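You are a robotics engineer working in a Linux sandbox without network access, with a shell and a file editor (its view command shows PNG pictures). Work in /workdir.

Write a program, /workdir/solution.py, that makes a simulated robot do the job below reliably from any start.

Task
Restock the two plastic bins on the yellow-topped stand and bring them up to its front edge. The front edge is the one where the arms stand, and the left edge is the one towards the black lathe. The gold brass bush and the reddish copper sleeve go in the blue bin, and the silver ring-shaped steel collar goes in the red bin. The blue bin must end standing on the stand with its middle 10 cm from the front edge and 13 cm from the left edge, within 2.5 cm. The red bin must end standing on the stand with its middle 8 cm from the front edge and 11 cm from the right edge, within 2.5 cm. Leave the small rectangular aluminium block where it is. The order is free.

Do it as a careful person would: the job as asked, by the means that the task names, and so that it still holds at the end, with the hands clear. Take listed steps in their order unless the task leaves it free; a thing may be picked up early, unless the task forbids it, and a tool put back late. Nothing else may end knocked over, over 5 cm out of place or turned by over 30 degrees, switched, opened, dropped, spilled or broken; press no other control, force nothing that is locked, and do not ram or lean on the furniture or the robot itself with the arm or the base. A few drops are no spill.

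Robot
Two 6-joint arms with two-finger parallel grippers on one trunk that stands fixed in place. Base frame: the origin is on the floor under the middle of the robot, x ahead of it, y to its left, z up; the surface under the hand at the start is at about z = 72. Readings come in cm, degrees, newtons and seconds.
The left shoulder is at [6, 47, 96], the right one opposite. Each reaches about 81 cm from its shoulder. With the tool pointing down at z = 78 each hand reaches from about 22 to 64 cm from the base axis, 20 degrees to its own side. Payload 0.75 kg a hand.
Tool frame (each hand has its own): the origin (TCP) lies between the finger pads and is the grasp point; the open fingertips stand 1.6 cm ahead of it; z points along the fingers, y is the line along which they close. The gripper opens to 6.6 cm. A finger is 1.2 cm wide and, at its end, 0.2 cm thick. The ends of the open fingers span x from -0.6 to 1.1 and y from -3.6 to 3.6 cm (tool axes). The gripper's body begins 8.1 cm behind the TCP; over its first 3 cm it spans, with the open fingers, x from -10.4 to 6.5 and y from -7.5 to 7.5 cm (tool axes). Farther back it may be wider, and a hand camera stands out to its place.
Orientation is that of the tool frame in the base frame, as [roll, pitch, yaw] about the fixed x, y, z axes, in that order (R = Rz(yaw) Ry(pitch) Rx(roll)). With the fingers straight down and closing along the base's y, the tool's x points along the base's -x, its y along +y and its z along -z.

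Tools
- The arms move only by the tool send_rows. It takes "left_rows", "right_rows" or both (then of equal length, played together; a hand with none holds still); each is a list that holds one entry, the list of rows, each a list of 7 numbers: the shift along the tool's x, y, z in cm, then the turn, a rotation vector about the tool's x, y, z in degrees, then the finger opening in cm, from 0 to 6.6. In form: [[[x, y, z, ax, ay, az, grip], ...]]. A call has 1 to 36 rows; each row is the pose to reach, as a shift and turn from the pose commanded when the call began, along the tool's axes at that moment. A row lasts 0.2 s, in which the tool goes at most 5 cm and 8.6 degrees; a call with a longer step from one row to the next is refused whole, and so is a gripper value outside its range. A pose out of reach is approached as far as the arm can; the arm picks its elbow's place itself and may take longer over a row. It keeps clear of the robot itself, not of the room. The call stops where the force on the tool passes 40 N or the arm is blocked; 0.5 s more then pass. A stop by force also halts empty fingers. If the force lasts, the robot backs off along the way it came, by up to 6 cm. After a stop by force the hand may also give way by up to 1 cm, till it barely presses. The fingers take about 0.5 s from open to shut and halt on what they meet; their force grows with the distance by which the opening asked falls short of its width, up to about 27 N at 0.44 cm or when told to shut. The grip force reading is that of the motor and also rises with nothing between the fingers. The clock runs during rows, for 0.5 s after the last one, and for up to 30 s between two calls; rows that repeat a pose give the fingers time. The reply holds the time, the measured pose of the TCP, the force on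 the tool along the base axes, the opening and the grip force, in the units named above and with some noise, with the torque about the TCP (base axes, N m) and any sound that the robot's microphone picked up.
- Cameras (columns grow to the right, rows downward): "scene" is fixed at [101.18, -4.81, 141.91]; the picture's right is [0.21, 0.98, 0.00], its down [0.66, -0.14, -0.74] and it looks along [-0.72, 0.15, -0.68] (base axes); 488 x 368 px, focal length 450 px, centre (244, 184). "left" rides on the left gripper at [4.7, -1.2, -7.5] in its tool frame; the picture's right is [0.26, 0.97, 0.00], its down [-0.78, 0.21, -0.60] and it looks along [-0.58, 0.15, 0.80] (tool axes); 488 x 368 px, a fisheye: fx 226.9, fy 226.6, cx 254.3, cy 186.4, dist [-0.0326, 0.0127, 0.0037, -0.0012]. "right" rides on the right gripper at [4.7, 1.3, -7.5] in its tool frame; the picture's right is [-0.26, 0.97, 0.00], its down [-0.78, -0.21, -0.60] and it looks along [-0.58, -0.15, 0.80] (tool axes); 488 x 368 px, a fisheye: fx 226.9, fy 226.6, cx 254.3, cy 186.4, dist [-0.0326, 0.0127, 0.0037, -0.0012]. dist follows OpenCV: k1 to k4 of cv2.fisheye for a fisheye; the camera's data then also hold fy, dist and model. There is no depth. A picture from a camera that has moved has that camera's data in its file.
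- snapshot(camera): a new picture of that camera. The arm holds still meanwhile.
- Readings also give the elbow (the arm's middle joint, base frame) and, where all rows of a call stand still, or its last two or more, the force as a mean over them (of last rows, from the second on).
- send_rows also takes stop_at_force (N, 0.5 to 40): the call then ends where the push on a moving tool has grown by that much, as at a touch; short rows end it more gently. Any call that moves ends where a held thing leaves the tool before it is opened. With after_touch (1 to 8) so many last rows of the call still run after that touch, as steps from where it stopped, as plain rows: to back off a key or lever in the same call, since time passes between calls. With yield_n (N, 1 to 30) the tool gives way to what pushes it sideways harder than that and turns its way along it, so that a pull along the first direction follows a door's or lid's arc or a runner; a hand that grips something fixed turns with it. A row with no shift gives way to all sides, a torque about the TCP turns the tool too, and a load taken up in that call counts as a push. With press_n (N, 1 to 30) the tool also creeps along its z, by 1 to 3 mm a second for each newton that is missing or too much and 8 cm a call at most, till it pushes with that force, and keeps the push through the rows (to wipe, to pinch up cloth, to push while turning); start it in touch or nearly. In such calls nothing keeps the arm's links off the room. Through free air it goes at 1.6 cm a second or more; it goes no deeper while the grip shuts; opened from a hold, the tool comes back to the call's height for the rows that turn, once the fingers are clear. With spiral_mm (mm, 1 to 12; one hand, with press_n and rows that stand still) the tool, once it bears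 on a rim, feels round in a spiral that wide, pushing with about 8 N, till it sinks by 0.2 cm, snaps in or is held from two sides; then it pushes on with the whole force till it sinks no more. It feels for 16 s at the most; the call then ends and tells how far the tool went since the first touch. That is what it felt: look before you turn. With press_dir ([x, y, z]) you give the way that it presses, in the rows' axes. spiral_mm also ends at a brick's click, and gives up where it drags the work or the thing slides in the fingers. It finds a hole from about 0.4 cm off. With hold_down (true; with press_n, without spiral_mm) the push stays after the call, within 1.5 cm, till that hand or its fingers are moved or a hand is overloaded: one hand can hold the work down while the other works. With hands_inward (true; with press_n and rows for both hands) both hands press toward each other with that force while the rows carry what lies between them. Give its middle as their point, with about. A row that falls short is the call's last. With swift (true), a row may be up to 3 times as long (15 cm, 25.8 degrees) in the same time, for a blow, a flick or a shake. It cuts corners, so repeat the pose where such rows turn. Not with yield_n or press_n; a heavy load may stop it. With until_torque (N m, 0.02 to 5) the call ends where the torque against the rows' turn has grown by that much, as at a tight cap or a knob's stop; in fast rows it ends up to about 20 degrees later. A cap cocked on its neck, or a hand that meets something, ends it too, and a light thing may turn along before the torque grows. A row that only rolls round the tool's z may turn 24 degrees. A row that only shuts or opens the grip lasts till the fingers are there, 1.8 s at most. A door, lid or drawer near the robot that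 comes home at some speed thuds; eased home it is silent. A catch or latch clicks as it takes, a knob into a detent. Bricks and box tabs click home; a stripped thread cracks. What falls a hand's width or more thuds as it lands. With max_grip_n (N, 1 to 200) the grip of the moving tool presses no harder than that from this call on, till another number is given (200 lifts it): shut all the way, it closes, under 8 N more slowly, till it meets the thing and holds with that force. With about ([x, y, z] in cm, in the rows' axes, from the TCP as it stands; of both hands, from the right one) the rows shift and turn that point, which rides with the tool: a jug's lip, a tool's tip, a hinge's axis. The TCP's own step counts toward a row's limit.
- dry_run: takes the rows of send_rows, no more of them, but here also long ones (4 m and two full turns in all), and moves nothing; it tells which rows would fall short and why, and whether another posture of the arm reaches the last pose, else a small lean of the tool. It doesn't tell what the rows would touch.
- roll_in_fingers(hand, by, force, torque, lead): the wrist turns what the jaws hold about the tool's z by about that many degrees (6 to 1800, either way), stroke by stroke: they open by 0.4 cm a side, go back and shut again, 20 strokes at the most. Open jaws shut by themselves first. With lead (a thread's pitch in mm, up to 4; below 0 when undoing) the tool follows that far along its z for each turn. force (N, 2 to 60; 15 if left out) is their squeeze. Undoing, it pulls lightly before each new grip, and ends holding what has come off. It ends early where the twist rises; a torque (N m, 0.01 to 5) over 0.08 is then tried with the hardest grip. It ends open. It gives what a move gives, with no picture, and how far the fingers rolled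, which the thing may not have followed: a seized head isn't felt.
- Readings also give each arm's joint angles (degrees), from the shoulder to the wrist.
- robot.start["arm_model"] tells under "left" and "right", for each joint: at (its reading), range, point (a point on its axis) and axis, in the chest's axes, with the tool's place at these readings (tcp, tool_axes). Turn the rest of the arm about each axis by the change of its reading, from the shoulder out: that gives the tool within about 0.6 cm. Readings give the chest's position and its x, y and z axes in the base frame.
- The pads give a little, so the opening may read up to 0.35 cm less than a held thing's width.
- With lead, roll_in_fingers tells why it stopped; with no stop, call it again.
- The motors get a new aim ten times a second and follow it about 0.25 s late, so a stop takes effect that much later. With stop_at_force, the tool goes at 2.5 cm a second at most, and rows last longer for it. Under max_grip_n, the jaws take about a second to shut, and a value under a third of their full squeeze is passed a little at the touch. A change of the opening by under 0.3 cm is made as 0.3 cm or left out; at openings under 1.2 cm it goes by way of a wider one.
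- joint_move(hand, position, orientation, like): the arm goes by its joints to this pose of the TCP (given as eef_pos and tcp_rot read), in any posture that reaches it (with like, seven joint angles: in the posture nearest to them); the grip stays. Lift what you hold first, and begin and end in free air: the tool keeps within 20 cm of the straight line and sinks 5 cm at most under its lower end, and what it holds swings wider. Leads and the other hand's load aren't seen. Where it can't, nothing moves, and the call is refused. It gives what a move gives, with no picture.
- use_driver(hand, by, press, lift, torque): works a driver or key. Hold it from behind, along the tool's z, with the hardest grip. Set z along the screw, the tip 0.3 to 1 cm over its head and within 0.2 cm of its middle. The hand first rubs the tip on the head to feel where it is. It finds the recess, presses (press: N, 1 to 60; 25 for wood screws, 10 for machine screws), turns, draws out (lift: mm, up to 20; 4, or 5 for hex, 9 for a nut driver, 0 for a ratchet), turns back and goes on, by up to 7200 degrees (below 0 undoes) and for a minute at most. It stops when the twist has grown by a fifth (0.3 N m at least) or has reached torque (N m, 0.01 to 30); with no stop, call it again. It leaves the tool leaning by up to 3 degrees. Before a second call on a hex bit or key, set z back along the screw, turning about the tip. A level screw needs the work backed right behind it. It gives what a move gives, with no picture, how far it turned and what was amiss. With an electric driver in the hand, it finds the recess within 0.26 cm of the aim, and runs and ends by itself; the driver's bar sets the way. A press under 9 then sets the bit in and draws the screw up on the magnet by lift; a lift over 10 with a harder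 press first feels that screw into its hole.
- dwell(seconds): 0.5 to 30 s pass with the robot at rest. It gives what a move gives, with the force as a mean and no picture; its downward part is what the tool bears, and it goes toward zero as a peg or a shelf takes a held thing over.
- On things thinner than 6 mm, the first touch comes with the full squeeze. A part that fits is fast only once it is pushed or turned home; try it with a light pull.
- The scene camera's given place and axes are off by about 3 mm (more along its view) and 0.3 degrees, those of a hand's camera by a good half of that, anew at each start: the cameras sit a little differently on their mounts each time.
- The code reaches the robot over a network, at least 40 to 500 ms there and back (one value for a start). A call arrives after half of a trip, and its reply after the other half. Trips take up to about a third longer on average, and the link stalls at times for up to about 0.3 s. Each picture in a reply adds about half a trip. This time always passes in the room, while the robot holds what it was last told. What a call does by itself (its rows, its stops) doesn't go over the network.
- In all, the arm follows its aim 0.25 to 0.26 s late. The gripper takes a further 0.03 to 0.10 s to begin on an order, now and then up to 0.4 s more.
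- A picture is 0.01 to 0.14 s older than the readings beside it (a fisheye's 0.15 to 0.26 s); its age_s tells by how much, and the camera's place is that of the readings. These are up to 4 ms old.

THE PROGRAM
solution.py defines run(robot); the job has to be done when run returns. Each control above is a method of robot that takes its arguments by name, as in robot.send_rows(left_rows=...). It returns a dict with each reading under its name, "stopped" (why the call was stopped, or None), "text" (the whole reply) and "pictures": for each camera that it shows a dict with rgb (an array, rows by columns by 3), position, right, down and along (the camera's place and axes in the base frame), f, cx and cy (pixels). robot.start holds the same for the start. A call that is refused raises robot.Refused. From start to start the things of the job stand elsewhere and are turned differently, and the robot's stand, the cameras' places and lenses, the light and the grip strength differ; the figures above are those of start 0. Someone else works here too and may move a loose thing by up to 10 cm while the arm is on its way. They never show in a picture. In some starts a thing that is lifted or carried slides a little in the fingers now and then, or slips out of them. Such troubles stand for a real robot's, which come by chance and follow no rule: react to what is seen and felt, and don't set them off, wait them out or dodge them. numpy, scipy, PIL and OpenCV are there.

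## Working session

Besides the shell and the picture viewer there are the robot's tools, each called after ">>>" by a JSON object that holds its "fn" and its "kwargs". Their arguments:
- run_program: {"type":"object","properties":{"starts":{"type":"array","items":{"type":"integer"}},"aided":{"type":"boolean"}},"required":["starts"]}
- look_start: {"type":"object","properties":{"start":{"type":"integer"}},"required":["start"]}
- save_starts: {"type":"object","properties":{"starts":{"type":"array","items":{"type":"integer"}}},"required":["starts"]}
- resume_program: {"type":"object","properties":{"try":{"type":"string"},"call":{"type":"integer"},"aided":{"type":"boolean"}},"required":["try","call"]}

Start 0 reads:
t: 0.0
left_eef_pos: [35.0, 22.87, 101.14]
left_tcp_rot: [179.6, -0.5, 180.0]
left_contact_force: [-0.5, 0.0, -0.8]
left_torque: [-0.01, 0.06, 0.0]
left_gripper_width: 6.59
left_gripper_force: 0.0
left_joint angles: [39.7, 4.5, 0.0, 93.8, 0.1, 82.4, 39.6]
left_elbow: [12.41, 41.71, 125.4]
right_eef_pos: [34.77, -6.35, 102.22]
right_tcp_rot: [-179.3, -0.6, -179.8]
right_contact_force: [0.1, -0.5, -0.4]
right_torque: [-0.01, -0.01, -0.02]
right_gripper_width: 6.59
right_gripper_force: 0.1
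right_joint angles: [54.6, 30.5, 0.0, 53.1, 0.1, 97.4, 54.4]
right_elbow: [17.8, -30.4, 118.79]
chest position: [0.01, 0.01, 96.01]
chest axes: [[1.0, 0.0, 0.0], [0.0, 1.0, 0.0], [0.0, 0.0, 1.0]]
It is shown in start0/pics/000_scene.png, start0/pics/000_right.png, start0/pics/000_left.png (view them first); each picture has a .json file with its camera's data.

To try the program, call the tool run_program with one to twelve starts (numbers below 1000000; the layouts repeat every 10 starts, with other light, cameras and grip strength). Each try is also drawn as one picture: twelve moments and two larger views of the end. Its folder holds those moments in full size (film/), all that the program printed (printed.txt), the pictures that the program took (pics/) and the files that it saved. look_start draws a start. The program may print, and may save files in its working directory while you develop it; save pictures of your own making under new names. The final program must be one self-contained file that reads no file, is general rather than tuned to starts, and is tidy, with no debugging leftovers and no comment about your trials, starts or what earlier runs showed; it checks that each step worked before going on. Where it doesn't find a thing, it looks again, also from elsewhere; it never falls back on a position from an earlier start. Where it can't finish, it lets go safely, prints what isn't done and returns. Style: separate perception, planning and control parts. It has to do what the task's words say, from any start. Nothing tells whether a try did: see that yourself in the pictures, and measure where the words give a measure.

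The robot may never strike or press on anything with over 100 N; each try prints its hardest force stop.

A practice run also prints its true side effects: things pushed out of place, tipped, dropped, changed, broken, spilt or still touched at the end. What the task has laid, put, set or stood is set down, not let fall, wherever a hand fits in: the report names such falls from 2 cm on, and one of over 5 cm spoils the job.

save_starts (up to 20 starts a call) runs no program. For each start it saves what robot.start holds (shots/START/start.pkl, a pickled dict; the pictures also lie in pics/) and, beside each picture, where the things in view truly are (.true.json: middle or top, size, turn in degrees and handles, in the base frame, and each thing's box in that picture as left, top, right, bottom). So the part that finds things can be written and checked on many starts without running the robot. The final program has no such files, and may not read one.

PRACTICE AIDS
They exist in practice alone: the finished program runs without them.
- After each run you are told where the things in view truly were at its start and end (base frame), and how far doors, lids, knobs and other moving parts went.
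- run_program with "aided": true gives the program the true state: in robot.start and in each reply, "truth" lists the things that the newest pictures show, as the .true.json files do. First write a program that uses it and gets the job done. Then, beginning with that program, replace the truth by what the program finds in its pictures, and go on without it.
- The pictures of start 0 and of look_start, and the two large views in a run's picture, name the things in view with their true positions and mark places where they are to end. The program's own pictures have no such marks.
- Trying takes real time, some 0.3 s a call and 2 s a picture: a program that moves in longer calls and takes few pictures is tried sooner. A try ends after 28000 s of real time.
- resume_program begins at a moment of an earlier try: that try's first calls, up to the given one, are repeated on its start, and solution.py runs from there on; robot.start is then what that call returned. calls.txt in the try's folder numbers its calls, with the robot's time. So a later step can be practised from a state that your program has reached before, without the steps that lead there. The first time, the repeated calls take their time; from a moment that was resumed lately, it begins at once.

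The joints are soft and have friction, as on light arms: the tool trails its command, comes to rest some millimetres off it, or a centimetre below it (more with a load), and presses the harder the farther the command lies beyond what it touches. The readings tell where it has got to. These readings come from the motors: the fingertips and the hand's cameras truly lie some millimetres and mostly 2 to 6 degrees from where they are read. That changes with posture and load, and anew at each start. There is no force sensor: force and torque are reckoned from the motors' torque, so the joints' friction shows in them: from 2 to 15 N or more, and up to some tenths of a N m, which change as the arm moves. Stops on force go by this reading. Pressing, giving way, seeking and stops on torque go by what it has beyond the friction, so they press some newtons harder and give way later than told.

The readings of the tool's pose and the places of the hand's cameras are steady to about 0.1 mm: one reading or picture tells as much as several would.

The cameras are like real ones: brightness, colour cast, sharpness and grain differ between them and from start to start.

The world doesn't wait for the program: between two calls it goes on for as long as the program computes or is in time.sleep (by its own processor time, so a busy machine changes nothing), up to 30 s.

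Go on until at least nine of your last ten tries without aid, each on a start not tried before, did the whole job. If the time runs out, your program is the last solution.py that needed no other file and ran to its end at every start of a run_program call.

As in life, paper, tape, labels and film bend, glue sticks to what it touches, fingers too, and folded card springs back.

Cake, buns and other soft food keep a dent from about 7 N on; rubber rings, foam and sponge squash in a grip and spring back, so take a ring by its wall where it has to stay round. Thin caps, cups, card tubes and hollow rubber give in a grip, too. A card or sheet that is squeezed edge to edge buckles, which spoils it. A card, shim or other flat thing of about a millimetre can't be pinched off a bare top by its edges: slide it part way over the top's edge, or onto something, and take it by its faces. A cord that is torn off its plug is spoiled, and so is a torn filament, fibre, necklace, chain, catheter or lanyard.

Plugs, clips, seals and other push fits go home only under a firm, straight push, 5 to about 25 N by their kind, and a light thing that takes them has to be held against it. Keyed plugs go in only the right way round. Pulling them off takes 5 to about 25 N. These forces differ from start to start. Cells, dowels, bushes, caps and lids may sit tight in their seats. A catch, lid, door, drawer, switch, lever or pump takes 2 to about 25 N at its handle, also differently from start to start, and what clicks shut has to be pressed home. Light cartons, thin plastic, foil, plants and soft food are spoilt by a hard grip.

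```bash
cd /workdir; ls -laR . | head -50; for f in start0/pics/*.json; do echo $f; cat $f; echo; done; nproc; free -g; python3 -V; pip list 2>/dev/null
```

```text
.:
total 16
drwxr-xr-x  4 agent agent 4096 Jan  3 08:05 .
drwxr-xr-x 22 root  root  4096 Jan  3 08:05 ..
drwxr-xr-x  2 agent agent 4096 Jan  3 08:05 pics
drwxr-xr-x  3 agent agent 4096 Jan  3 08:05 start0

./pics:
total 8
drwxr-xr-x 2 agent agent 4096 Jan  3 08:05 .
drwxr-xr-x 4 agent agent 4096 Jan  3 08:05 ..

./start0:
total 12
drwxr-xr-x 3 agent agent 4096 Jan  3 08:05 .
drwxr-xr-x 4 agent agent 4096 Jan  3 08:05 ..
drwxr-xr-x 2 agent agent 4096 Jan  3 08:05 pics

./start0/pics:
total 760
drwxr-xr-x 2 agent agent   4096 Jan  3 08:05 .
drwxr-xr-x 3 agent agent   4096 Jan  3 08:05 ..
-rw-r--r-- 1 agent agent    272 Jan  1  1970 000_left.json
-rw-r--r-- 1 agent agent 274583 Jan  1  1970 000_left.png
-rw-r--r-- 1 agent agent    274 Jan  1  1970 000_right.json
-rw-r--r-- 1 agent agent 215668 Jan  1  1970 000_right.png
-rw-r--r-- 1 agent agent    195 Jan  1  1970 000_scene.json
-rw-r--r-- 1 agent agent 258803 Jan  1  1970 000_scene.png
start0/pics/000_left.json
{"position": [30.47, 21.68, 108.61], "right": [-0.255, 0.9669, 0.0088], "down": [0.7825, 0.2011, 0.5893], "along": [0.5679, 0.1571, -0.8079], "f": 226.9, "cx": 254.3, "cy": 186.4, "fy": 226.6, "dist": [-0.0326, 0.0127, 0.0037, -0.0012], "model": "fisheye", "age_s": 0.158}
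start0/pics/000_right.json
{"position": [30.08, -4.99, 109.93], "right": [0.2523, 0.9675, -0.016], "down": [0.7842, -0.1947, 0.5891], "along": [0.5669, -0.1611, -0.8078], "f": 226.9, "cx": 254.3, "cy": 186.4, "fy": 226.6, "dist": [-0.0326, 0.0127, 0.0037, -0.0012], "model": "fisheye", "age_s": 0.237}
start0/pics/000_scene.json
{"position": [101.18, -4.81, 141.91], "right": [0.2084, 0.978, 0.0], "down": [0.6606, -0.1407, -0.7374], "along": [-0.7213, 0.1537, -0.6754], "f": 449.9, "cx": 244.0, "cy": 184.0, "age_s": 0.048}
2
               total        used        free      shared  buff/cache   available
Mem:               3           0           3           0           0           3
Swap:              0           0           0
Python 3.13.15
```

View /workdir/start0/pics/000_scene.png

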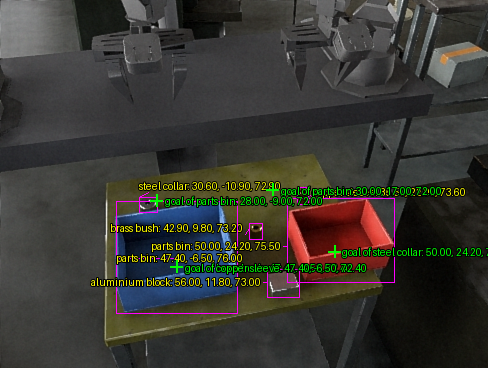

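View /workdir/start0/pics/000_right.png

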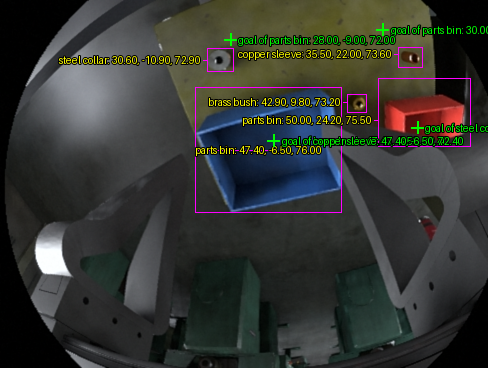

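View /workdir/start0/pics/000_left.png

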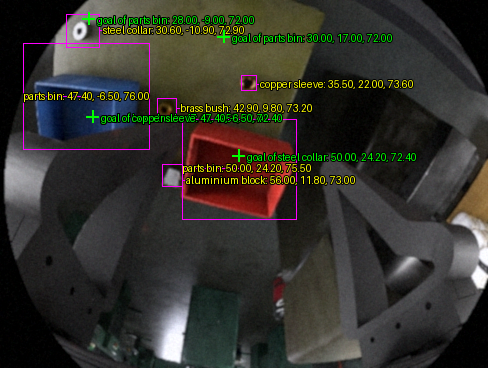

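>>> {"fn": "save_starts", "kwargs": {"starts": [0,1,2,3,4,5,6,7,8,9,10,11,12,13,14,15,16,17,18,19]}}

```text
shots/0: start.pkl, pics/000_scene.true.json, pics/000_right.true.json, pics/000_left.true.json
shots/1: start.pkl, pics/000_scene.true.json, pics/000_right.true.json, pics/000_left.true.json
shots/2: start.pkl, pics/000_scene.true.json, pics/000_right.true.json, pics/000_left.true.json
shots/3: start.pkl, pics/000_scene.true.json, pics/000_right.true.json, pics/000_left.true.json
shots/4: start.pkl, pics/000_scene.true.json, pics/000_right.true.json, pics/000_left.true.json
shots/5: start.pkl, pics/000_scene.true.json, pics/000_right.true.json, pics/000_left.true.json
shots/6: start.pkl, pics/000_scene.true.json, pics/000_right.true.json, pics/000_left.true.json
shots/7: start.pkl, pics/000_scene.true.json, pics/000_right.true.json, pics/000_left.true.json
shots/8: start.pkl, pics/000_scene.true.json, pics/000_right.true.json, pics/000_left.true.json
shots/9: start.pkl, pics/000_scene.true.json, pics/000_right.true.json, pics/000_left.true.json
shots/10: start.pkl, pics/000_scene.true.json, pics/000_right.true.json, pics/000_left.true.json
shots/11: start.pkl, pics/000_scene.true.json, pics/000_right.true.json, pics/000_left.true.json
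shots/12: start.pkl, pics/000_scene.true.json, pics/000_right.true.json, pics/000_left.true.json
shots/13: start.pkl, pics/000_scene.true.json, pics/000_right.true.json, pics/000_left.true.json
shots/14: start.pkl, pics/000_scene.true.json, pics/000_right.true.json, pics/000_left.true.json
shots/15: start.pkl, pics/000_scene.true.json, pics/000_right.true.json, pics/000_left.true.json
shots/16: start.pkl, pics/000_scene.true.json, pics/000_right.true.json, pics/000_left.true.json
shots/17: start.pkl, pics/000_scene.true.json, pics/000_right.true.json, pics/000_left.true.json
shots/18: start.pkl, pics/000_scene.true.json, pics/000_right.true.json, pics/000_left.true.json
shots/19: start.pkl, pics/000_scene.true.json, pics/000_right.true.json, pics/000_left.true.json
```

```bash
cd /workdir; python3 -c "
import numpy, scipy, cv2, PIL
print(numpy.__version__, scipy.__version__, cv2.__version__, PIL.__version__)
import importlib
for m in ['matplotlib','sklearn','torch','mujoco','skimage']:
    try: importlib.import_module(m); print(m,'ok')
    except Exception as e: print(m,'no')
"
```

```text
2.3.5 1.16.1 4.12.0 12.3.0
matplotlib no
sklearn no
torch no
mujoco ok
skimage no
```

```bash
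cd /workdir; ls shots/0 shots/0/pics; cat shots/0/pics/000_scene.true.json; echo; cat shots/0/pics/000_left.true.json; python3 -c "
import pickle
d=pickle.load(open('shots/0/start.pkl','rb'))
for k,v in d.items():
    if k=='pictures':
        for c,p in v.items(): print(c,{a:(b if a!='rgb' else b.shape) for a,b in p.items()})
    else: print(k,repr(v))
"
```

```text
shots/0:
pics
start.pkl

shots/0/pics:
000_left.json
000_left.png
000_left.true.json
000_right.json
000_right.png
000_right.true.json
000_scene.json
000_scene.png
000_scene.true.json
{"time_s": 0.0, "things": [{"name": "brass bush", "centre": [42.9, 9.8, 73.2], "size": [2.4, 2.4, 2.4], "yaw": -102.0, "tilt": 0, "foot_top_z": [72.0, 74.4], "box": [249, 223, 262, 239]}, {"name": "tray", "top": [47.4, -6.5, 72.4], "size": [14.4, 18.4], "yaw": 0.0}, {"name": "copper sleeve", "centre": [35.5, 22.0, 73.6], "size": [2.2, 2.2, 3.2], "yaw": 169.0, "tilt": 0, "foot_top_z": [72.0, 75.2], "box": [297, 187, 308, 204]}, {"name": "steel collar", "centre": [30.6, -10.9, 72.9], "size": [3.6, 3.6, 1.8], "yaw": 76.0, "tilt": 0, "foot_top_z": [72.0, 73.8], "box": [139, 197, 157, 212]}, {"name": "tray", "top": [50.0, 24.2, 72.4], "size": [10.4, 14.4], "yaw": 0.0}, {"name": "parts bin", "centre": [47.4, -6.5, 76.0], "size": [16.0, 20.0, 8.0], "yaw": 0.0, "tilt": 0, "foot_top_z": [72.0, 80.0], "box": [116, 201, 237, 313]}, {"name": "yellow stand top", "top": [40.0, 5.0, 72.0], "size": [46.0, 36.0], "yaw": -90.0}, {"name": "parts bin", "centre": [50.0, 24.2, 75.5], "size": [12.0, 16.0, 7.0], "yaw": 0.0, "tilt": 0, "foot_top_z": [72.0, 79.0], "box": [287, 198, 394, 282]}, {"name": "aluminium block", "centre": [56.0, 11.8, 73.0], "size": [4.8, 3.8, 2.0], "yaw": -90.0, "tilt": 0, "foot_top_z": [72.0, 74.0], "box": [267, 269, 299, 297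]}]}
{"time_s": 0.0, "things": [{"name": "brass bush", "centre": [42.9, 9.8, 73.2], "size": [2.4, 2.4, 2.4], "yaw": -102.0, "tilt": 0, "foot_top_z": [72.0, 74.4], "box": [157, 98, 176, 117]}, {"name": "tray", "top": [47.4, -6.5, 72.4], "size": [14.4, 18.4], "yaw": 0.0}, {"name": "copper sleeve", "centre": [35.5, 22.0, 73.6], "size": [2.2, 2.2, 3.2], "yaw": 169.0, "tilt": 0, "foot_top_z": [72.0, 75.2], "box": [241, 75, 256, 90]}, {"name": "steel collar", "centre": [30.6, -10.9, 72.9], "size": [3.6, 3.6, 1.8], "yaw": 76.0, "tilt": 0, "foot_top_z": [72.0, 73.8], "box": [66, 14, 99, 47]}, {"name": "tray", "top": [50.0, 24.2, 72.4], "size": [10.4, 14.4], "yaw": 0.0}, {"name": "parts bin", "centre": [47.4, -6.5, 76.0], "size": [16.0, 20.0, 8.0], "yaw": 0.0, "tilt": 0, "foot_top_z": [72.0, 80.0], "box": [23, 43, 149, 149]}, {"name": "yellow stand top", "top": [40.0, 5.0, 72.0], "size": [46.0, 36.0], "yaw": -90.0}, {"name": "parts bin", "centre": [50.0, 24.2, 75.5], "size": [12.0, 16.0, 7.0], "yaw": 0.0, "tilt": 0, "foot_top_z": [72.0, 79.0], "box": [182, 119, 296, 219]}, {"name": "aluminium block", "centre": [56.0, 11.8, 73.0], "size": [4.8, 3.8, 2.0], "yaw": -90.0, "tilt": 0, "foot_top_z": [72.0, 74.0], "box": [162, 164, 182, 186]}]}stopped None
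text 't: 0.0\nleft_eef_pos: [35.0, 22.87, 101.14]\nleft_tcp_rot: [179.6, -0.5, 180.0]\nleft_contact_force: [-0.5, 0.0, -0.8]\nleft_torque: [-0.01, 0.06, 0.0]\nleft_gripper_width: 6.59\nleft_gripper_force: 0.0\nleft_joint angles: [39.7, 4.5, 0.0, 93.8, 0.1, 82.4, 39.6]\nleft_elbow: [12.41, 41.71, 125.4]\nright_eef_pos: [34.77, -6.35, 102.22]\nright_tcp_rot: [-179.3, -0.6, -179.8]\nright_contact_force: [0.1, -0.5, -0.4]\nright_torque: [-0.01, -0.01, -0.02]\nright_gripper_width: 6.59\nright_gripper_force: 0.1\nright_joint angles: [54.6, 30.5, 0.0, 53.1, 0.1, 97.4, 54.4]\nright_elbow: [17.8, -30.4, 118.79]\nchest position: [0.01, 0.01, 96.01]\nchest axes: [[1.0, 0.0, 0.0], [0.0, 1.0, 0.0], [0.0, 0.0, 1.0]]'
t 0.0
left_eef_pos [35.0, 22.87, 101.14]
left_tcp_rot [179.6, -0.5, 180.0]
left_contact_force [-0.5, 0.0, -0.8]
left_torque [-0.01, 0.06, 0.0]
left_gripper_width 6.59
left_gripper_force 0.0
left_joint angles [39.7, 4.5, 0.0, 93.8, 0.1, 82.4, 39.6]
left_elbow [12.41, 41.71, 125.4]
right_eef_pos [34.77, -6.35, 102.22]
right_tcp_rot [-179.3, -0.6, -179.8]
right_contact_force [0.1, -0.5, -0.4]
right_torque [-0.01, -0.01, -0.02]
right_gripper_width 6.59
right_gripper_force 0.1
right_joint angles [54.6, 30.5, 0.0, 53.1, 0.1, 97.4, 54.4]
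right_elbow [17.8, -30.4, 118.79]
chest position [0.01, 0.01, 96.01]
chest axes [[1.0, 0.0, 0.0], [0.0, 1.0, 0.0], [0.0, 0.0, 1.0]]
scene {'position': array([101.18,  -4.81, 141.91]), 'right': array([0.2084, 0.978 , 0.    ]), 'down': array([ 0.6606, -0.1407, -0.7374]), 'along': array([-0.7213,  0.1537, -0.6754]), 'f': 449.9, 'cx': 244.0, 'cy': 184.0, 'age_s': 0.048, 'rgb': (368, 488, 3)}
right {'position': array([ 30.08,  -4.99, 109.93]), 'right': array([ 0.2523,  0.9675, -0.016 ]), 'down': array([ 0.7842, -0.1947,  0.5891]), 'along': array([ 0.5669, -0.1611, -0.8078]), 'f': 226.9, 'cx': 254.3, 'cy': 186.4, 'fy': 226.6, 'dist': array([-0.0326,  0.0127,  0.0037, -0.0012]), 'model': 'fisheye', 'age_s': 0.237, 'rgb': (368, 488, 3)}
left {'position': array([ 30.47,  21.68, 108.61]), 'right': array([-0.255 ,  0.9669,  0.0088]), 'down': array([0.7825, 0.2011, 0.5893]), 'along': array([ 0.5679,  0.1571, -0.8079]), 'f': 226.9, 'cx': 254.3, 'cy': 186.4, 'fy': 226.6, 'dist': array([-0.0326,  0.0127,  0.0037, -0.0012]), 'model': 'fisheye', 'age_s': 0.158, 'rgb': (368, 488, 3)}
arm_model {'left': {'at': [39.74, 4.45, 0.0, 93.85, 0.09, 82.39, 39.63], 'range': [[-175.0, 175.0], [-104.0, 70.0], [0.0, 0.0], [2.0, 178.0], [-175.0, 175.0], [-105.0, 126.0], [-175.0, 175.0]], 'point': [[6.0, 47.0, -4.81], [6.0, 47.0, 0.0], [6.0, 47.0, 0.0], [12.36, 41.72, 29.45], [27.57, 29.06, 26.56], [35.18, 22.74, 25.12], [35.08, 22.81, 14.64]], 'axis': [[0.0, 0.0, -1.0], [0.6393, 0.769, 0.0], [0.0, 0.0, 0.0], [0.6393, 0.769, 0.0], [-0.7609, 0.6326, 0.1443], [0.6391, 0.7691, -0.0016], [0.0103, -0.0065, 0.9999]], 'slides': [False, False, False, False, False, False, False], 'tcp': [34.99, 22.87, 5.14], 'tool_axes': [[-1.0, 0.0008, 0.0095], [0.0009, 1.0, 0.0065], [-0.0095, 0.0065, -0.9999]]}, 'right': {'at':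 [54.63, 30.48, 0.0, 53.08, 0.14, 97.44, 54.41], 'range': [[-175.0, 175.0], [-104.0, 70.0], [0.0, 0.0], [2.0, 178.0], [-175.0, 175.0], [-105.0, 126.0], [-175.0, 175.0]], 'point': [[6.0, -47.0, -4.8], [6.0, -47.0, 0.0], [6.0, -47.0, 0.0], [17.78, -30.41, 22.83], [29.28, -14.2, 25.08], [35.03, -6.1, 26.2], [34.91, -6.23, 15.73]], 'axis': [[0.0, 0.0, 1.0], [-0.8154, 0.5788, 0.0], [0.0, 0.0, 0.0], [-0.8154, 0.5788, 0.0], [0.5752, 0.8103, 0.1122], [-0.8156, 0.5786, 0.0024], [-0.0121, -0.0128, -0.9998]], 'slides': [False, False, False, False, False, False, False], 'tcp': [34.8, -6.35, 6.23], 'tool_axes': [[-0.9999, -0.0033, 0.0113], [-0.0034, 0.9999, -0.0128], [-0.0113, -0.0128, -0.9999]]}}
```

```bash
cd /workdir; mkdir -p dev v; cat > dev/mont.py <<'E'
import cv2,sys,numpy as np
def mont(ims,cols,out,scale=1):
    ims=[cv2.imread(i) if isinstance(i,str) else i for i in ims]
    ims=[cv2.resize(i,None,fx=scale,fy=scale,interpolation=cv2.INTER_CUBIC if scale>=1 else cv2.INTER_AREA) for i in ims]
    h=max(i.shape[0] for i in ims);w=max(i.shape[1] for i in ims)
    rows=(len(ims)+cols-1)//cols
    M=np.zeros((rows*h,cols*w,3),np.uint8)
    for k,i in enumerate(ims):
        r,c=divmod(k,cols);M[r*h:r*h+i.shape[0],c*w:c*w+i.shape[1]]=i
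    cv2.imwrite(out,M)
if __name__=='__main__':
    mont(sys.argv[4:],int(sys.argv[2]),sys.argv[1],float(sys.argv[3]))
E
python3 dev/mont.py v/a.png 4 1 shots/{0,1,2,3,4,5,6,7,8,9,10,11}/pics/000_scene.png
```

```text
(no output)
```

View /workdir/v/a.png

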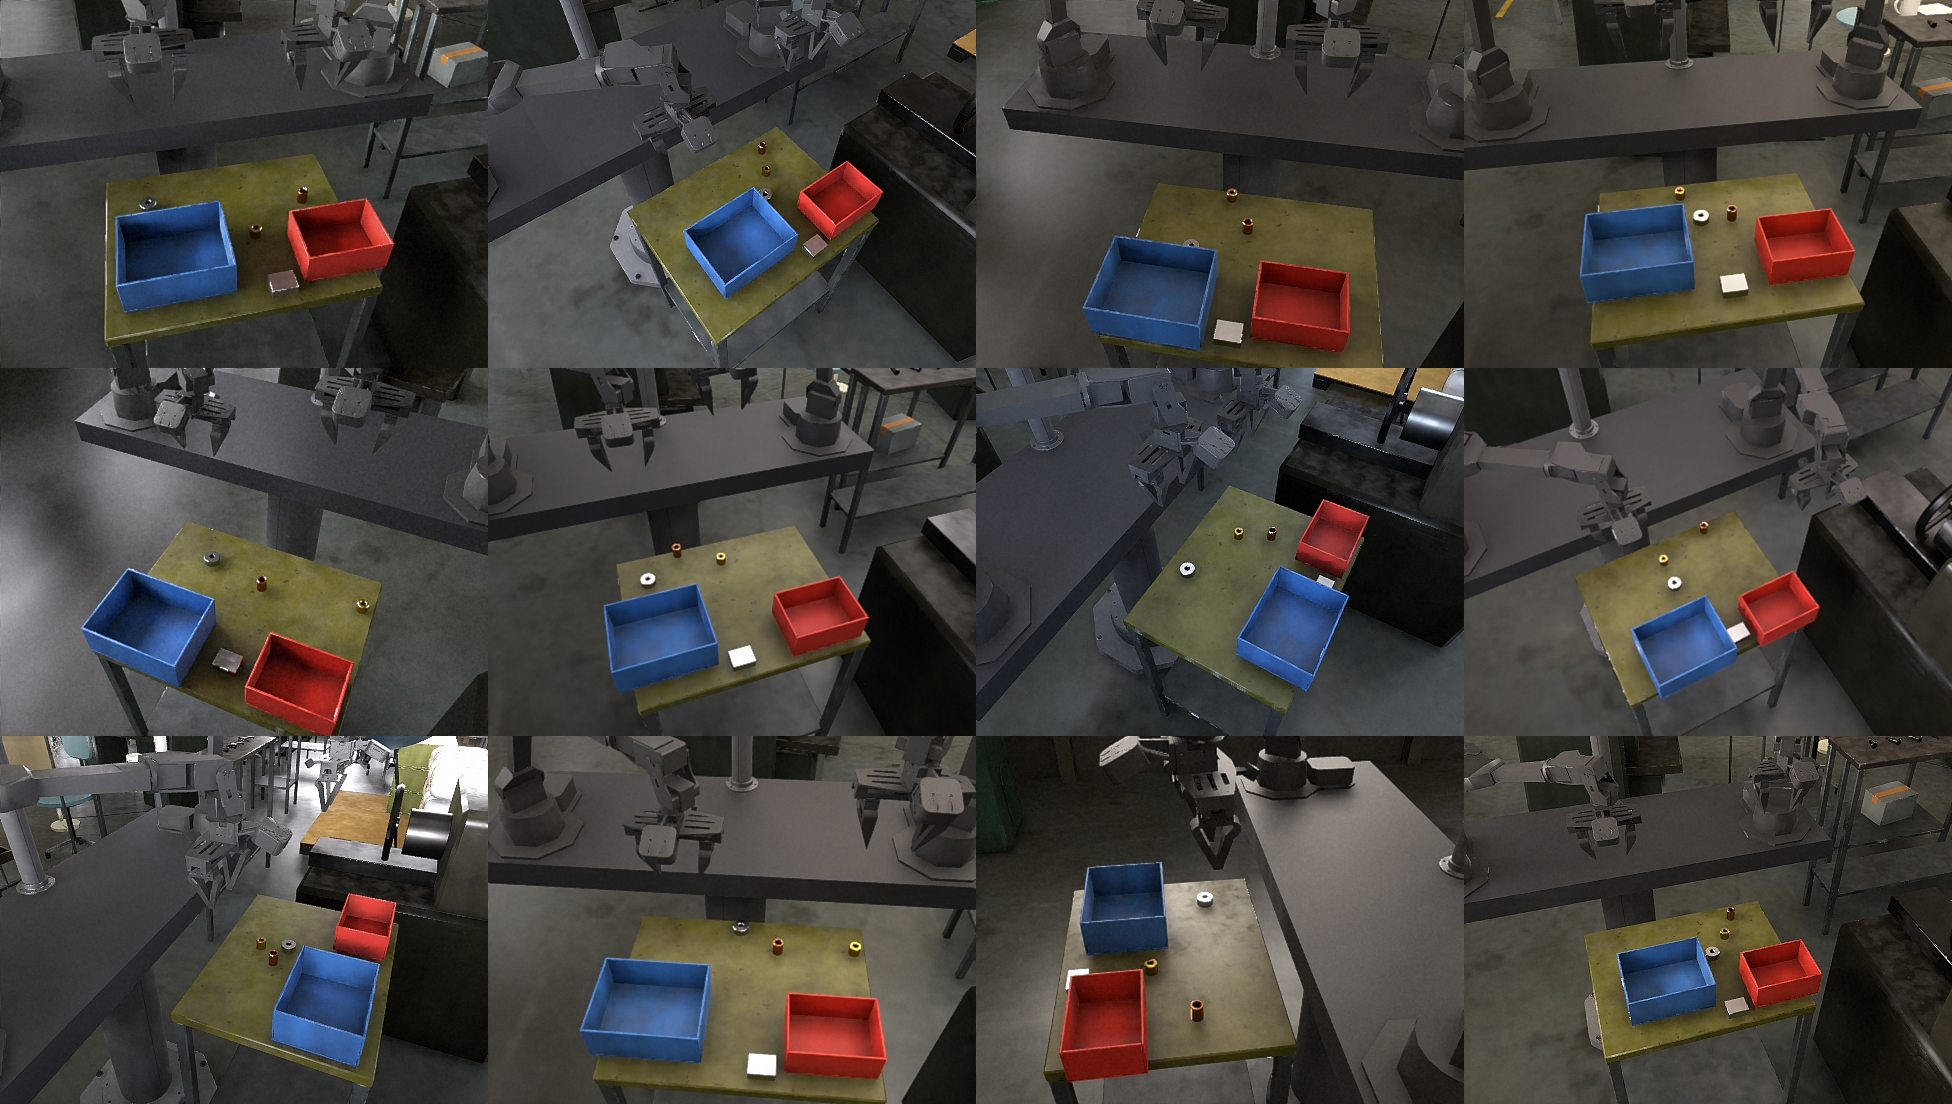

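```bash
cd /workdir; cat > dev/tr.py <<'E'
import json,glob,pickle,sys
def truth(s):
    T={}
    for f in glob.glob(f'/workdir/shots/{s}/pics/*.true.json'):
        for t in json.load(open(f))['things']:
            n=t['name']
            if n=='tray': continue
            if n=='parts bin': n='blue' if t['size'][2]>7.5 else 'red'
            T[n]=t
    return T
if __name__=='__main__':
  for s in sys.argv[1:]:
    T=truth(s); d=pickle.load(open(f'/workdir/shots/{s}/start.pkl','rb'))
    print('---',s,'cam',d['pictures']['scene']['position'],d['pictures']['scene']['f'],'L',d['left_eef_pos'],d['left_tcp_rot'],'R',d['right_eef_pos'],d['right_tcp_rot'],d['chest position'], d['pictures']['left']['f'],d['pictures']['left']['cx'])
    for n,t in sorted(T.items()): print('   ',n,t.get('centre',t.get('top')),t['size'],t['yaw'],t.get('tilt'))
E
python3 dev/tr.py $(seq 0 19)
```

```text
--- 0 cam [101.18  -4.81 141.91] 449.9 L [35.0, 22.87, 101.14] [179.6, -0.5, 180.0] R [34.77, -6.35, 102.22] [-179.3, -0.6, -179.8] [0.01, 0.01, 96.01] 226.9 254.3
    aluminium block [56.0, 11.8, 73.0] [4.8, 3.8, 2.0] -90.0 0
    blue [47.4, -6.5, 76.0] [16.0, 20.0, 8.0] 0.0 0
    brass bush [42.9, 9.8, 73.2] [2.4, 2.4, 2.4] -102.0 0
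    copper sleeve [35.5, 22.0, 73.6] [2.2, 2.2, 3.2] 169.0 0
    red [50.0, 24.2, 75.5] [12.0, 16.0, 7.0] 0.0 0
    steel collar [30.6, -10.9, 72.9] [3.6, 3.6, 1.8] 76.0 0
    yellow stand top [40.0, 5.0, 72.0] [46.0, 36.0] -90.0 None
--- 1 cam [ 82.39 -23.86 156.35] 386.0 L [35.25, 29.63, 104.03] [179.6, -0.5, 179.9] R [35.38, -1.32, 98.41] [-179.2, -0.4, 180.0] [-0.0, 0.01, 96.0] 226.9 254.3
    aluminium block [61.0, 16.2, 73.0] [4.8, 3.8, 2.0] -90.0 0
    blue [50.5, 2.1, 76.0] [16.0, 20.0, 8.0] 0.0 0
    brass bush [36.9, 21.1, 73.2] [2.4, 2.4, 2.4] 155.0 0
    copper sleeve [30.2, 25.0, 73.6] [2.2, 2.2, 3.2] -59.0 0
    red [55.7, 28.8, 75.5] [12.0, 16.0, 7.0] 0.0 0
    steel collar [42.7, 15.9, 72.9] [3.6, 3.6, 1.8] 105.0 0
    yellow stand top [45.0, 10.0, 72.0] [46.0, 36.0] -90.0 None
--- 2 cam [100.76   9.34 148.61] 462.7 L [32.18, 14.82, 106.46] [179.4, -0.5, 179.9] R [26.88, -10.88, 106.53] [-179.3, -0.5, -179.9] [0.0, 0.0, 96.0] 226.9 254.3
    blue [56.4, -11.1, 76.0] [16.0, 20.0, 8.0] 0.0 0
    brass bush [27.5, -1.6, 73.2] [2.4, 2.4, 2.4] -146.0 0
    copper sleeve [36.4, 3.2, 73.6] [2.2, 2.2, 3.2] -113.0 0
    red [54.6, 15.0, 75.5] [12.0, 16.0, 7.0] 0.0 0
    steel collar [43.6, -7.5, 72.9] [3.6, 3.6, 1.8] 119.0 0
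    yellow stand top [45.0, 5.0, 72.0] [46.0, 36.0] -90.0 None
--- 3 cam [106.36 -11.1  138.69] 423.3 L [31.22, 16.79, 109.93] [179.5, -0.4, 180.0] R [26.86, -11.0, 107.64] [-179.3, -0.4, -180.0] [0.01, 0.01, 96.01] 226.9 254.3
    blue [48.9, -15.8, 76.0] [16.0, 20.0, 8.0] 0.0 0
    brass bush [30.0, -5.7, 73.2] [2.4, 2.4, 2.4] -92.0 0
    copper sleeve [39.0, 5.0, 73.6] [2.2, 2.2, 3.2] 5.0 0
    red [52.3, 16.4, 75.5] [12.0, 16.0, 7.0] 0.0 0
    steel collar [38.6, -1.9, 72.9] [3.6, 3.6, 1.8] 137.0 0
    yellow stand top [45.0, 0.0, 72.0] [46.0, 36.0] -90.0 None
--- 4 cam [ 99.86  25.63 152.19] 450.5 L [31.08, 17.07, 106.56] [179.4, -0.3, 180.0] R [33.02, -12.73, 98.56] [-179.4, -0.5, 180.0] [-0.01, 0.0, 96.01] 226.9 254.3
    aluminium block [62.3, 6.5, 73.0] [4.8, 3.8, 2.0] -90.0 0
    blue [62.2, -9.9, 76.0] [16.0, 20.0, 8.0] 0.0 0
    brass bush [39.2, 27.2, 73.2] [2.4, 2.4, 2.4] -110.0 0
    copper sleeve [42.4, 5.5, 73.6] [2.2, 2.2, 3.2] -138.0 0
    red [62.1, 20.6, 75.5] [12.0, 16.0, 7.0] 0.0 0
    steel collar [39.7, -8.0, 72.9] [3.6, 3.6, 1.8] -133.0 0
    yellow stand top [50.0, 5.0, 72.0] [46.0, 36.0] -90.0 None
--- 5 cam [105.01 -12.88 144.66] 392.9 L [26.98, 10.77, 108.31] [179.4, -0.3, 179.9] R [33.32, -11.91, 101.97] [-179.3, -0.5, 180.0] [0.01, -0.0, 96.01] 226.9 254.3
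    blue [57.4, -12.8, 76.0] [16.0, 20.0, 8.0] 0.0 0
    brass bush [37.8, 5.9, 73.2] [2.4, 2.4, 2.4] 27.0 0
    copper sleeve [31.9, -4.2, 73.6] [2.2, 2.2, 3.2] -80.0 0
    red [62.4, 20.3, 75.5] [12.0, 16.0, 7.0] 0.0 0
    steel collar [39.2, -12.9, 72.9] [3.6, 3.6, 1.8] 148.0 0
    yellow stand top [50.0, 5.0, 72.0] [46.0, 36.0] -90.0 None
--- 6 cam [ 64.98 -56.08 153.87] 408.5 L [34.07, 9.74, 98.5] [179.4, -0.4, -180.0] R [32.01, -15.16, 103.44] [-179.6, -0.5, -179.9] [-0.01, -0.0, 95.99] 226.9 254.3
    aluminium block [61.0, -0.6, 73.0] [4.8, 3.8, 2.0] -90.0 0
    blue [58.9, -14.5, 76.0] [16.0, 20.0, 8.0] 0.0 0
    brass bush [36.4, 4.1, 73.2] [2.4, 2.4, 2.4] -125.0 0
    copper sleeve [43.9, 7.9, 73.6] [2.2, 2.2, 3.2] -29.0 0
    red [57.9, 12.5, 75.5] [12.0, 16.0, 7.0] 0.0 0
    steel collar [30.9, -11.8, 72.9] [3.6, 3.6, 1.8] 64.0 0
    yellow stand top [45.0, -5.0, 72.0] [46.0, 36.0] -90.0 None
--- 7 cam [101.27 -21.21 188.33] 505.5 L [46.51, 34.93, 101.34] [179.8, -0.7, -180.0] R [34.51, -7.89, 101.25] [-179.2, -0.6, 180.0] [0.02, 0.01, 95.99] 226.9 254.3
    aluminium block [56.0, 10.9, 73.0] [4.8, 3.8, 2.0] -90.0 0
    blue [53.9, -2.9, 76.0] [16.0, 20.0, 8.0] 0.0 0
    brass bush [27.5, 3.6, 73.2] [2.4, 2.4, 2.4] 10.0 0
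    copper sleeve [22.9, 18.4, 73.6] [2.2, 2.2, 3.2] 143.0 0
    red [55.4, 22.6, 75.5] [12.0, 16.0, 7.0] 0.0 0
    steel collar [35.5, 3.1, 72.9] [3.6, 3.6, 1.8] 140.0 0
    yellow stand top [40.0, 5.0, 72.0] [46.0, 36.0] -90.0 None
--- 8 cam [ 59.95 -61.06 133.84] 403.1 L [43.3, 32.8, 102.43] [179.9, -0.5, -180.0] R [34.37, -8.29, 98.48] [-179.3, -0.5, -179.9] [0.0, 0.01, 96.02] 226.9 254.3
    aluminium block [57.5, 11.5, 73.0] [4.8, 3.8, 2.0] -90.0 0
    blue [54.0, -3.6, 76.0] [16.0, 20.0, 8.0] 0.0 0
    brass bush [34.7, 11.6, 73.2] [2.4, 2.4, 2.4] -144.0 0
    copper sleeve [39.3, 7.1, 73.6] [2.2, 2.2, 3.2] -163.0 0
    red [57.0, 25.4, 75.5] [12.0, 16.0, 7.0] 0.0 0
    steel collar [41.1, 13.2, 72.9] [3.6, 3.6, 1.8] 27.0 0
    yellow stand top [45.0, 10.0, 72.0] [46.0, 36.0] -90.0 None
--- 9 cam [ 94.96   7.81 147.96] 469.3 L [37.68, 26.33, 107.77] [179.6, -0.5, -180.0] R [34.74, -6.65, 98.5] [-179.4, -0.4, -179.9] [-0.01, -0.01, 96.0] 226.9 254.3
    aluminium block [56.0, 9.0, 73.0] [4.8, 3.8, 2.0] -90.0 0
    blue [47.7, -11.6, 76.0] [16.0, 20.0, 8.0] 0.0 0
    brass bush [27.8, 27.5, 73.2] [2.4, 2.4, 2.4] -135.0 0
    copper sleeve [28.8, 11.3, 73.6] [2.2, 2.2, 3.2] 177.0 0
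    red [50.2, 20.9, 75.5] [12.0, 16.0, 7.0] 0.0 0
    steel collar [23.1, 3.0, 72.9] [3.6, 3.6, 1.8] -100.0 0
    yellow stand top [40.0, 5.0, 72.0] [46.0, 36.0] -90.0 None
--- 10 cam [ 39.36  80.86 137.67] 505.5 L [33.41, 25.2, 106.95] [179.6, -0.6, 179.8] R [35.08, -4.86, 102.81] [-179.1, -0.6, -179.9] [-0.01, -0.01, 96.01] 226.9 254.3
    aluminium block [56.0, 11.8, 73.0] [4.8, 3.8, 2.0] -90.0 0
    blue [47.4, -6.5, 76.0] [16.0, 20.0, 8.0] 0.0 0
    brass bush [42.9, 9.8, 73.2] [2.4, 2.4, 2.4] -102.0 0
    copper sleeve [35.5, 22.0, 73.6] [2.2, 2.2, 3.2] 169.0 0
    red [50.0, 24.2, 75.5] [12.0, 16.0, 7.0] 0.0 0
    steel collar [30.6, -10.9, 72.9] [3.6, 3.6, 1.8] 76.0 0
    yellow stand top [40.0, 5.0, 72.0] [46.0, 36.0] -90.0 None
--- 11 cam [129.17 -11.01 166.95] 505.5 L [35.16, 34.01, 108.58] [179.6, -0.6, 179.9] R [35.11, -4.81, 103.32] [-179.3, -0.5, 180.0] [0.01, -0.01, 96.0] 226.9 254.3
    blue [50.5, 2.1, 76.0] [16.0, 20.0, 8.0] 0.0 0
    brass bush [36.9, 21.1, 73.2] [2.4, 2.4, 2.4] 155.0 0
    copper sleeve [30.2, 25.0, 73.6] [2.2, 2.2, 3.2] -59.0 0
    red [55.7, 28.8, 75.5] [12.0, 16.0, 7.0] 0.0 0
    steel collar [42.7, 15.9, 72.9] [3.6, 3.6, 1.8] 105.0 0
    yellow stand top [45.0, 10.0, 72.0] [46.0, 36.0] -90.0 None
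--- 12 cam [100.44 -12.67 146.98] 409.3 L [31.89, 15.4, 102.51] [179.3, -0.5, 179.9] R [32.9, -12.95, 103.97] [-179.4, -0.6, -179.9] [-0.01, 0.0, 95.99] 226.9 254.3
    aluminium block [61.0, 3.2, 73.0] [4.8, 3.8, 2.0] -90.0 0
    blue [56.4, -11.1, 76.0] [16.0, 20.0, 8.0] 0.0 0
    brass bush [27.5, -1.6, 73.2] [2.4, 2.4, 2.4] -146.0 0
    copper sleeve [36.4, 3.2, 73.6] [2.2, 2.2, 3.2] -113.0 0
    red [54.6, 15.0, 75.5] [12.0, 16.0, 7.0] 0.0 0
    steel collar [43.6, -7.5, 72.9] [3.6, 3.6, 1.8] 119.0 0
    yellow stand top [45.0, 5.0, 72.0] [46.0, 36.0] -90.0 None
--- 13 cam [105.62 -14.14 139.06] 432.4 L [32.8, 13.34, 98.55] [179.4, -0.5, 179.9] R [26.28, -12.33, 106.98] [-179.3, -0.3, -180.0] [-0.0, 0.01, 95.98] 226.9 254.3
    aluminium block [58.0, 1.5, 73.0] [4.8, 3.8, 2.0] -90.0 0
    blue [48.9, -15.8, 76.0] [16.0, 20.0, 8.0] 0.0 0
    brass bush [30.0, -5.7, 73.2] [2.4, 2.4, 2.4] -92.0 0
    copper sleeve [39.0, 5.0, 73.6] [2.2, 2.2, 3.2] 5.0 0
    red [52.3, 16.4, 75.5] [12.0, 16.0, 7.0] 0.0 0
    steel collar [38.6, -1.9, 72.9] [3.6, 3.6, 1.8] 137.0 0
    yellow stand top [45.0, 0.0, 72.0] [46.0, 36.0] -90.0 None
--- 14 cam [ 48.77  77.15 137.97] 505.5 L [34.44, 23.84, 107.29] [179.5, -0.5, 179.9] R [26.97, -10.62, 106.26] [-179.3, -0.4, 179.9] [0.0, 0.0, 96.01] 226.9 254.3
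    blue [62.2, -9.9, 76.0] [16.0, 20.0, 8.0] 0.0 0
    brass bush [39.2, 27.2, 73.2] [2.4, 2.4, 2.4] -110.0 0
    copper sleeve [42.4, 5.5, 73.6] [2.2, 2.2, 3.2] -138.0 0
    red [62.1, 20.6, 75.5] [12.0, 16.0, 7.0] 0.0 0
    steel collar [39.7, -8.0, 72.9] [3.6, 3.6, 1.8] -133.0 0
    yellow stand top [50.0, 5.0, 72.0] [46.0, 36.0] -90.0 None
--- 15 cam [ 69.77 -37.18 162.21] 411.9 L [33.32, 12.08, 101.01] [179.4, -0.5, -180.0] R [32.48, -14.17, 105.79] [-179.3, -0.5, -179.9] [0.0, 0.0, 96.0] 226.9 254.3
    aluminium block [66.0, 1.9, 73.0] [4.8, 3.8, 2.0] -90.0 0
    blue [57.4, -12.8, 76.0] [16.0, 20.0, 8.0] 0.0 0
    brass bush [37.8, 5.9, 73.2] [2.4, 2.4, 2.4] 27.0 0
    copper sleeve [31.9, -4.2, 73.6] [2.2, 2.2, 3.2] -80.0 0
    red [62.4, 20.3, 75.5] [12.0, 16.0, 7.0] 0.0 0
    steel collar [39.2, -12.9, 72.9] [3.6, 3.6, 1.8] 148.0 0
    yellow stand top [50.0, 5.0, 72.0] [46.0, 36.0] -90.0 None
--- 16 cam [100.41 -36.   140.13] 399.7 L [34.01, 10.1, 102.99] [179.5, -0.4, 180.0] R [32.65, -13.59, 100.92] [-179.4, -0.5, -180.0] [0.02, -0.02, 95.99] 226.9 254.3
    aluminium block [61.0, -0.6, 73.0] [4.8, 3.8, 2.0] -90.0 0
    blue [58.9, -14.5, 76.0] [16.0, 20.0, 8.0] 0.0 0
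    brass bush [36.4, 4.1, 73.2] [2.4, 2.4, 2.4] -125.0 0
    copper sleeve [43.9, 7.9, 73.6] [2.2, 2.2, 3.2] -29.0 0
    red [57.9, 12.5, 75.5] [12.0, 16.0, 7.0] 0.0 0
    steel collar [30.9, -11.8, 72.9] [3.6, 3.6, 1.8] 64.0 0
    yellow stand top [45.0, -5.0, 72.0] [46.0, 36.0] -90.0 None
--- 17 cam [ 33.22  81.53 135.72] 476.7 L [34.99, 22.96, 106.73] [179.6, -0.5, 180.0] R [34.17, -9.17, 100.76] [-179.2, -0.6, 180.0] [0.01, -0.0, 96.0] 226.9 254.3
    aluminium block [56.0, 10.9, 73.0] [4.8, 3.8, 2.0] -90.0 0
    blue [53.9, -2.9, 76.0] [16.0, 20.0, 8.0] 0.0 0
    brass bush [27.5, 3.6, 73.2] [2.4, 2.4, 2.4] 10.0 0
    copper sleeve [22.9, 18.4, 73.6] [2.2, 2.2, 3.2] 143.0 0
    red [55.4, 22.6, 75.5] [12.0, 16.0, 7.0] 0.0 0
    steel collar [35.5, 3.1, 72.9] [3.6, 3.6, 1.8] 140.0 0
    yellow stand top [40.0, 5.0, 72.0] [46.0, 36.0] -90.0 None
--- 18 cam [ 61.27 -54.35 142.93] 401.2 L [30.32, 18.4, 107.57] [179.6, -0.3, 180.0] R [34.36, -8.39, 98.46] [-179.3, -0.5, -179.9] [-0.0, 0.01, 96.0] 226.9 254.3
    aluminium block [57.5, 11.5, 73.0] [4.8, 3.8, 2.0] -90.0 0
    blue [54.0, -3.6, 76.0] [16.0, 20.0, 8.0] 0.0 0
    brass bush [34.7, 11.6, 73.2] [2.4, 2.4, 2.4] -144.0 0
    copper sleeve [39.3, 7.1, 73.6] [2.2, 2.2, 3.2] -163.0 0
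    red [57.0, 25.4, 75.5] [12.0, 16.0, 7.0] 0.0 0
    steel collar [41.1, 13.2, 72.9] [3.6, 3.6, 1.8] 27.0 0
    yellow stand top [45.0, 10.0, 72.0] [46.0, 36.0] -90.0 None
--- 19 cam [ 87.99   1.7  155.18] 436.6 L [29.4, 19.87, 110.64] [179.5, -0.4, 180.0] R [28.74, -4.18, 107.01] [-179.3, -0.3, -180.0] [-0.0, 0.01, 96.01] 226.9 254.3
    blue [47.7, -11.6, 76.0] [16.0, 20.0, 8.0] 0.0 0
    brass bush [27.8, 27.5, 73.2] [2.4, 2.4, 2.4] -135.0 0
    copper sleeve [28.8, 11.3, 73.6] [2.2, 2.2, 3.2] 177.0 0
    red [50.2, 20.9, 75.5] [12.0, 16.0, 7.0] 0.0 0
    steel collar [23.1, 3.0, 72.9] [3.6, 3.6, 1.8] -100.0 0
    yellow stand top [40.0, 5.0, 72.0] [46.0, 36.0] -90.0 None
```

```bash
cd /workdir; python3 dev/mont.py v/a.png 4 1 shots/{0,1,2,3,4,5}/pics/000_{right,left}.png;  python3 dev/mont.py v/b.png 4 1 shots/{12,13,14,15,16,17,18,19}/pics/000_scene.png
```

```text
(no output)
```

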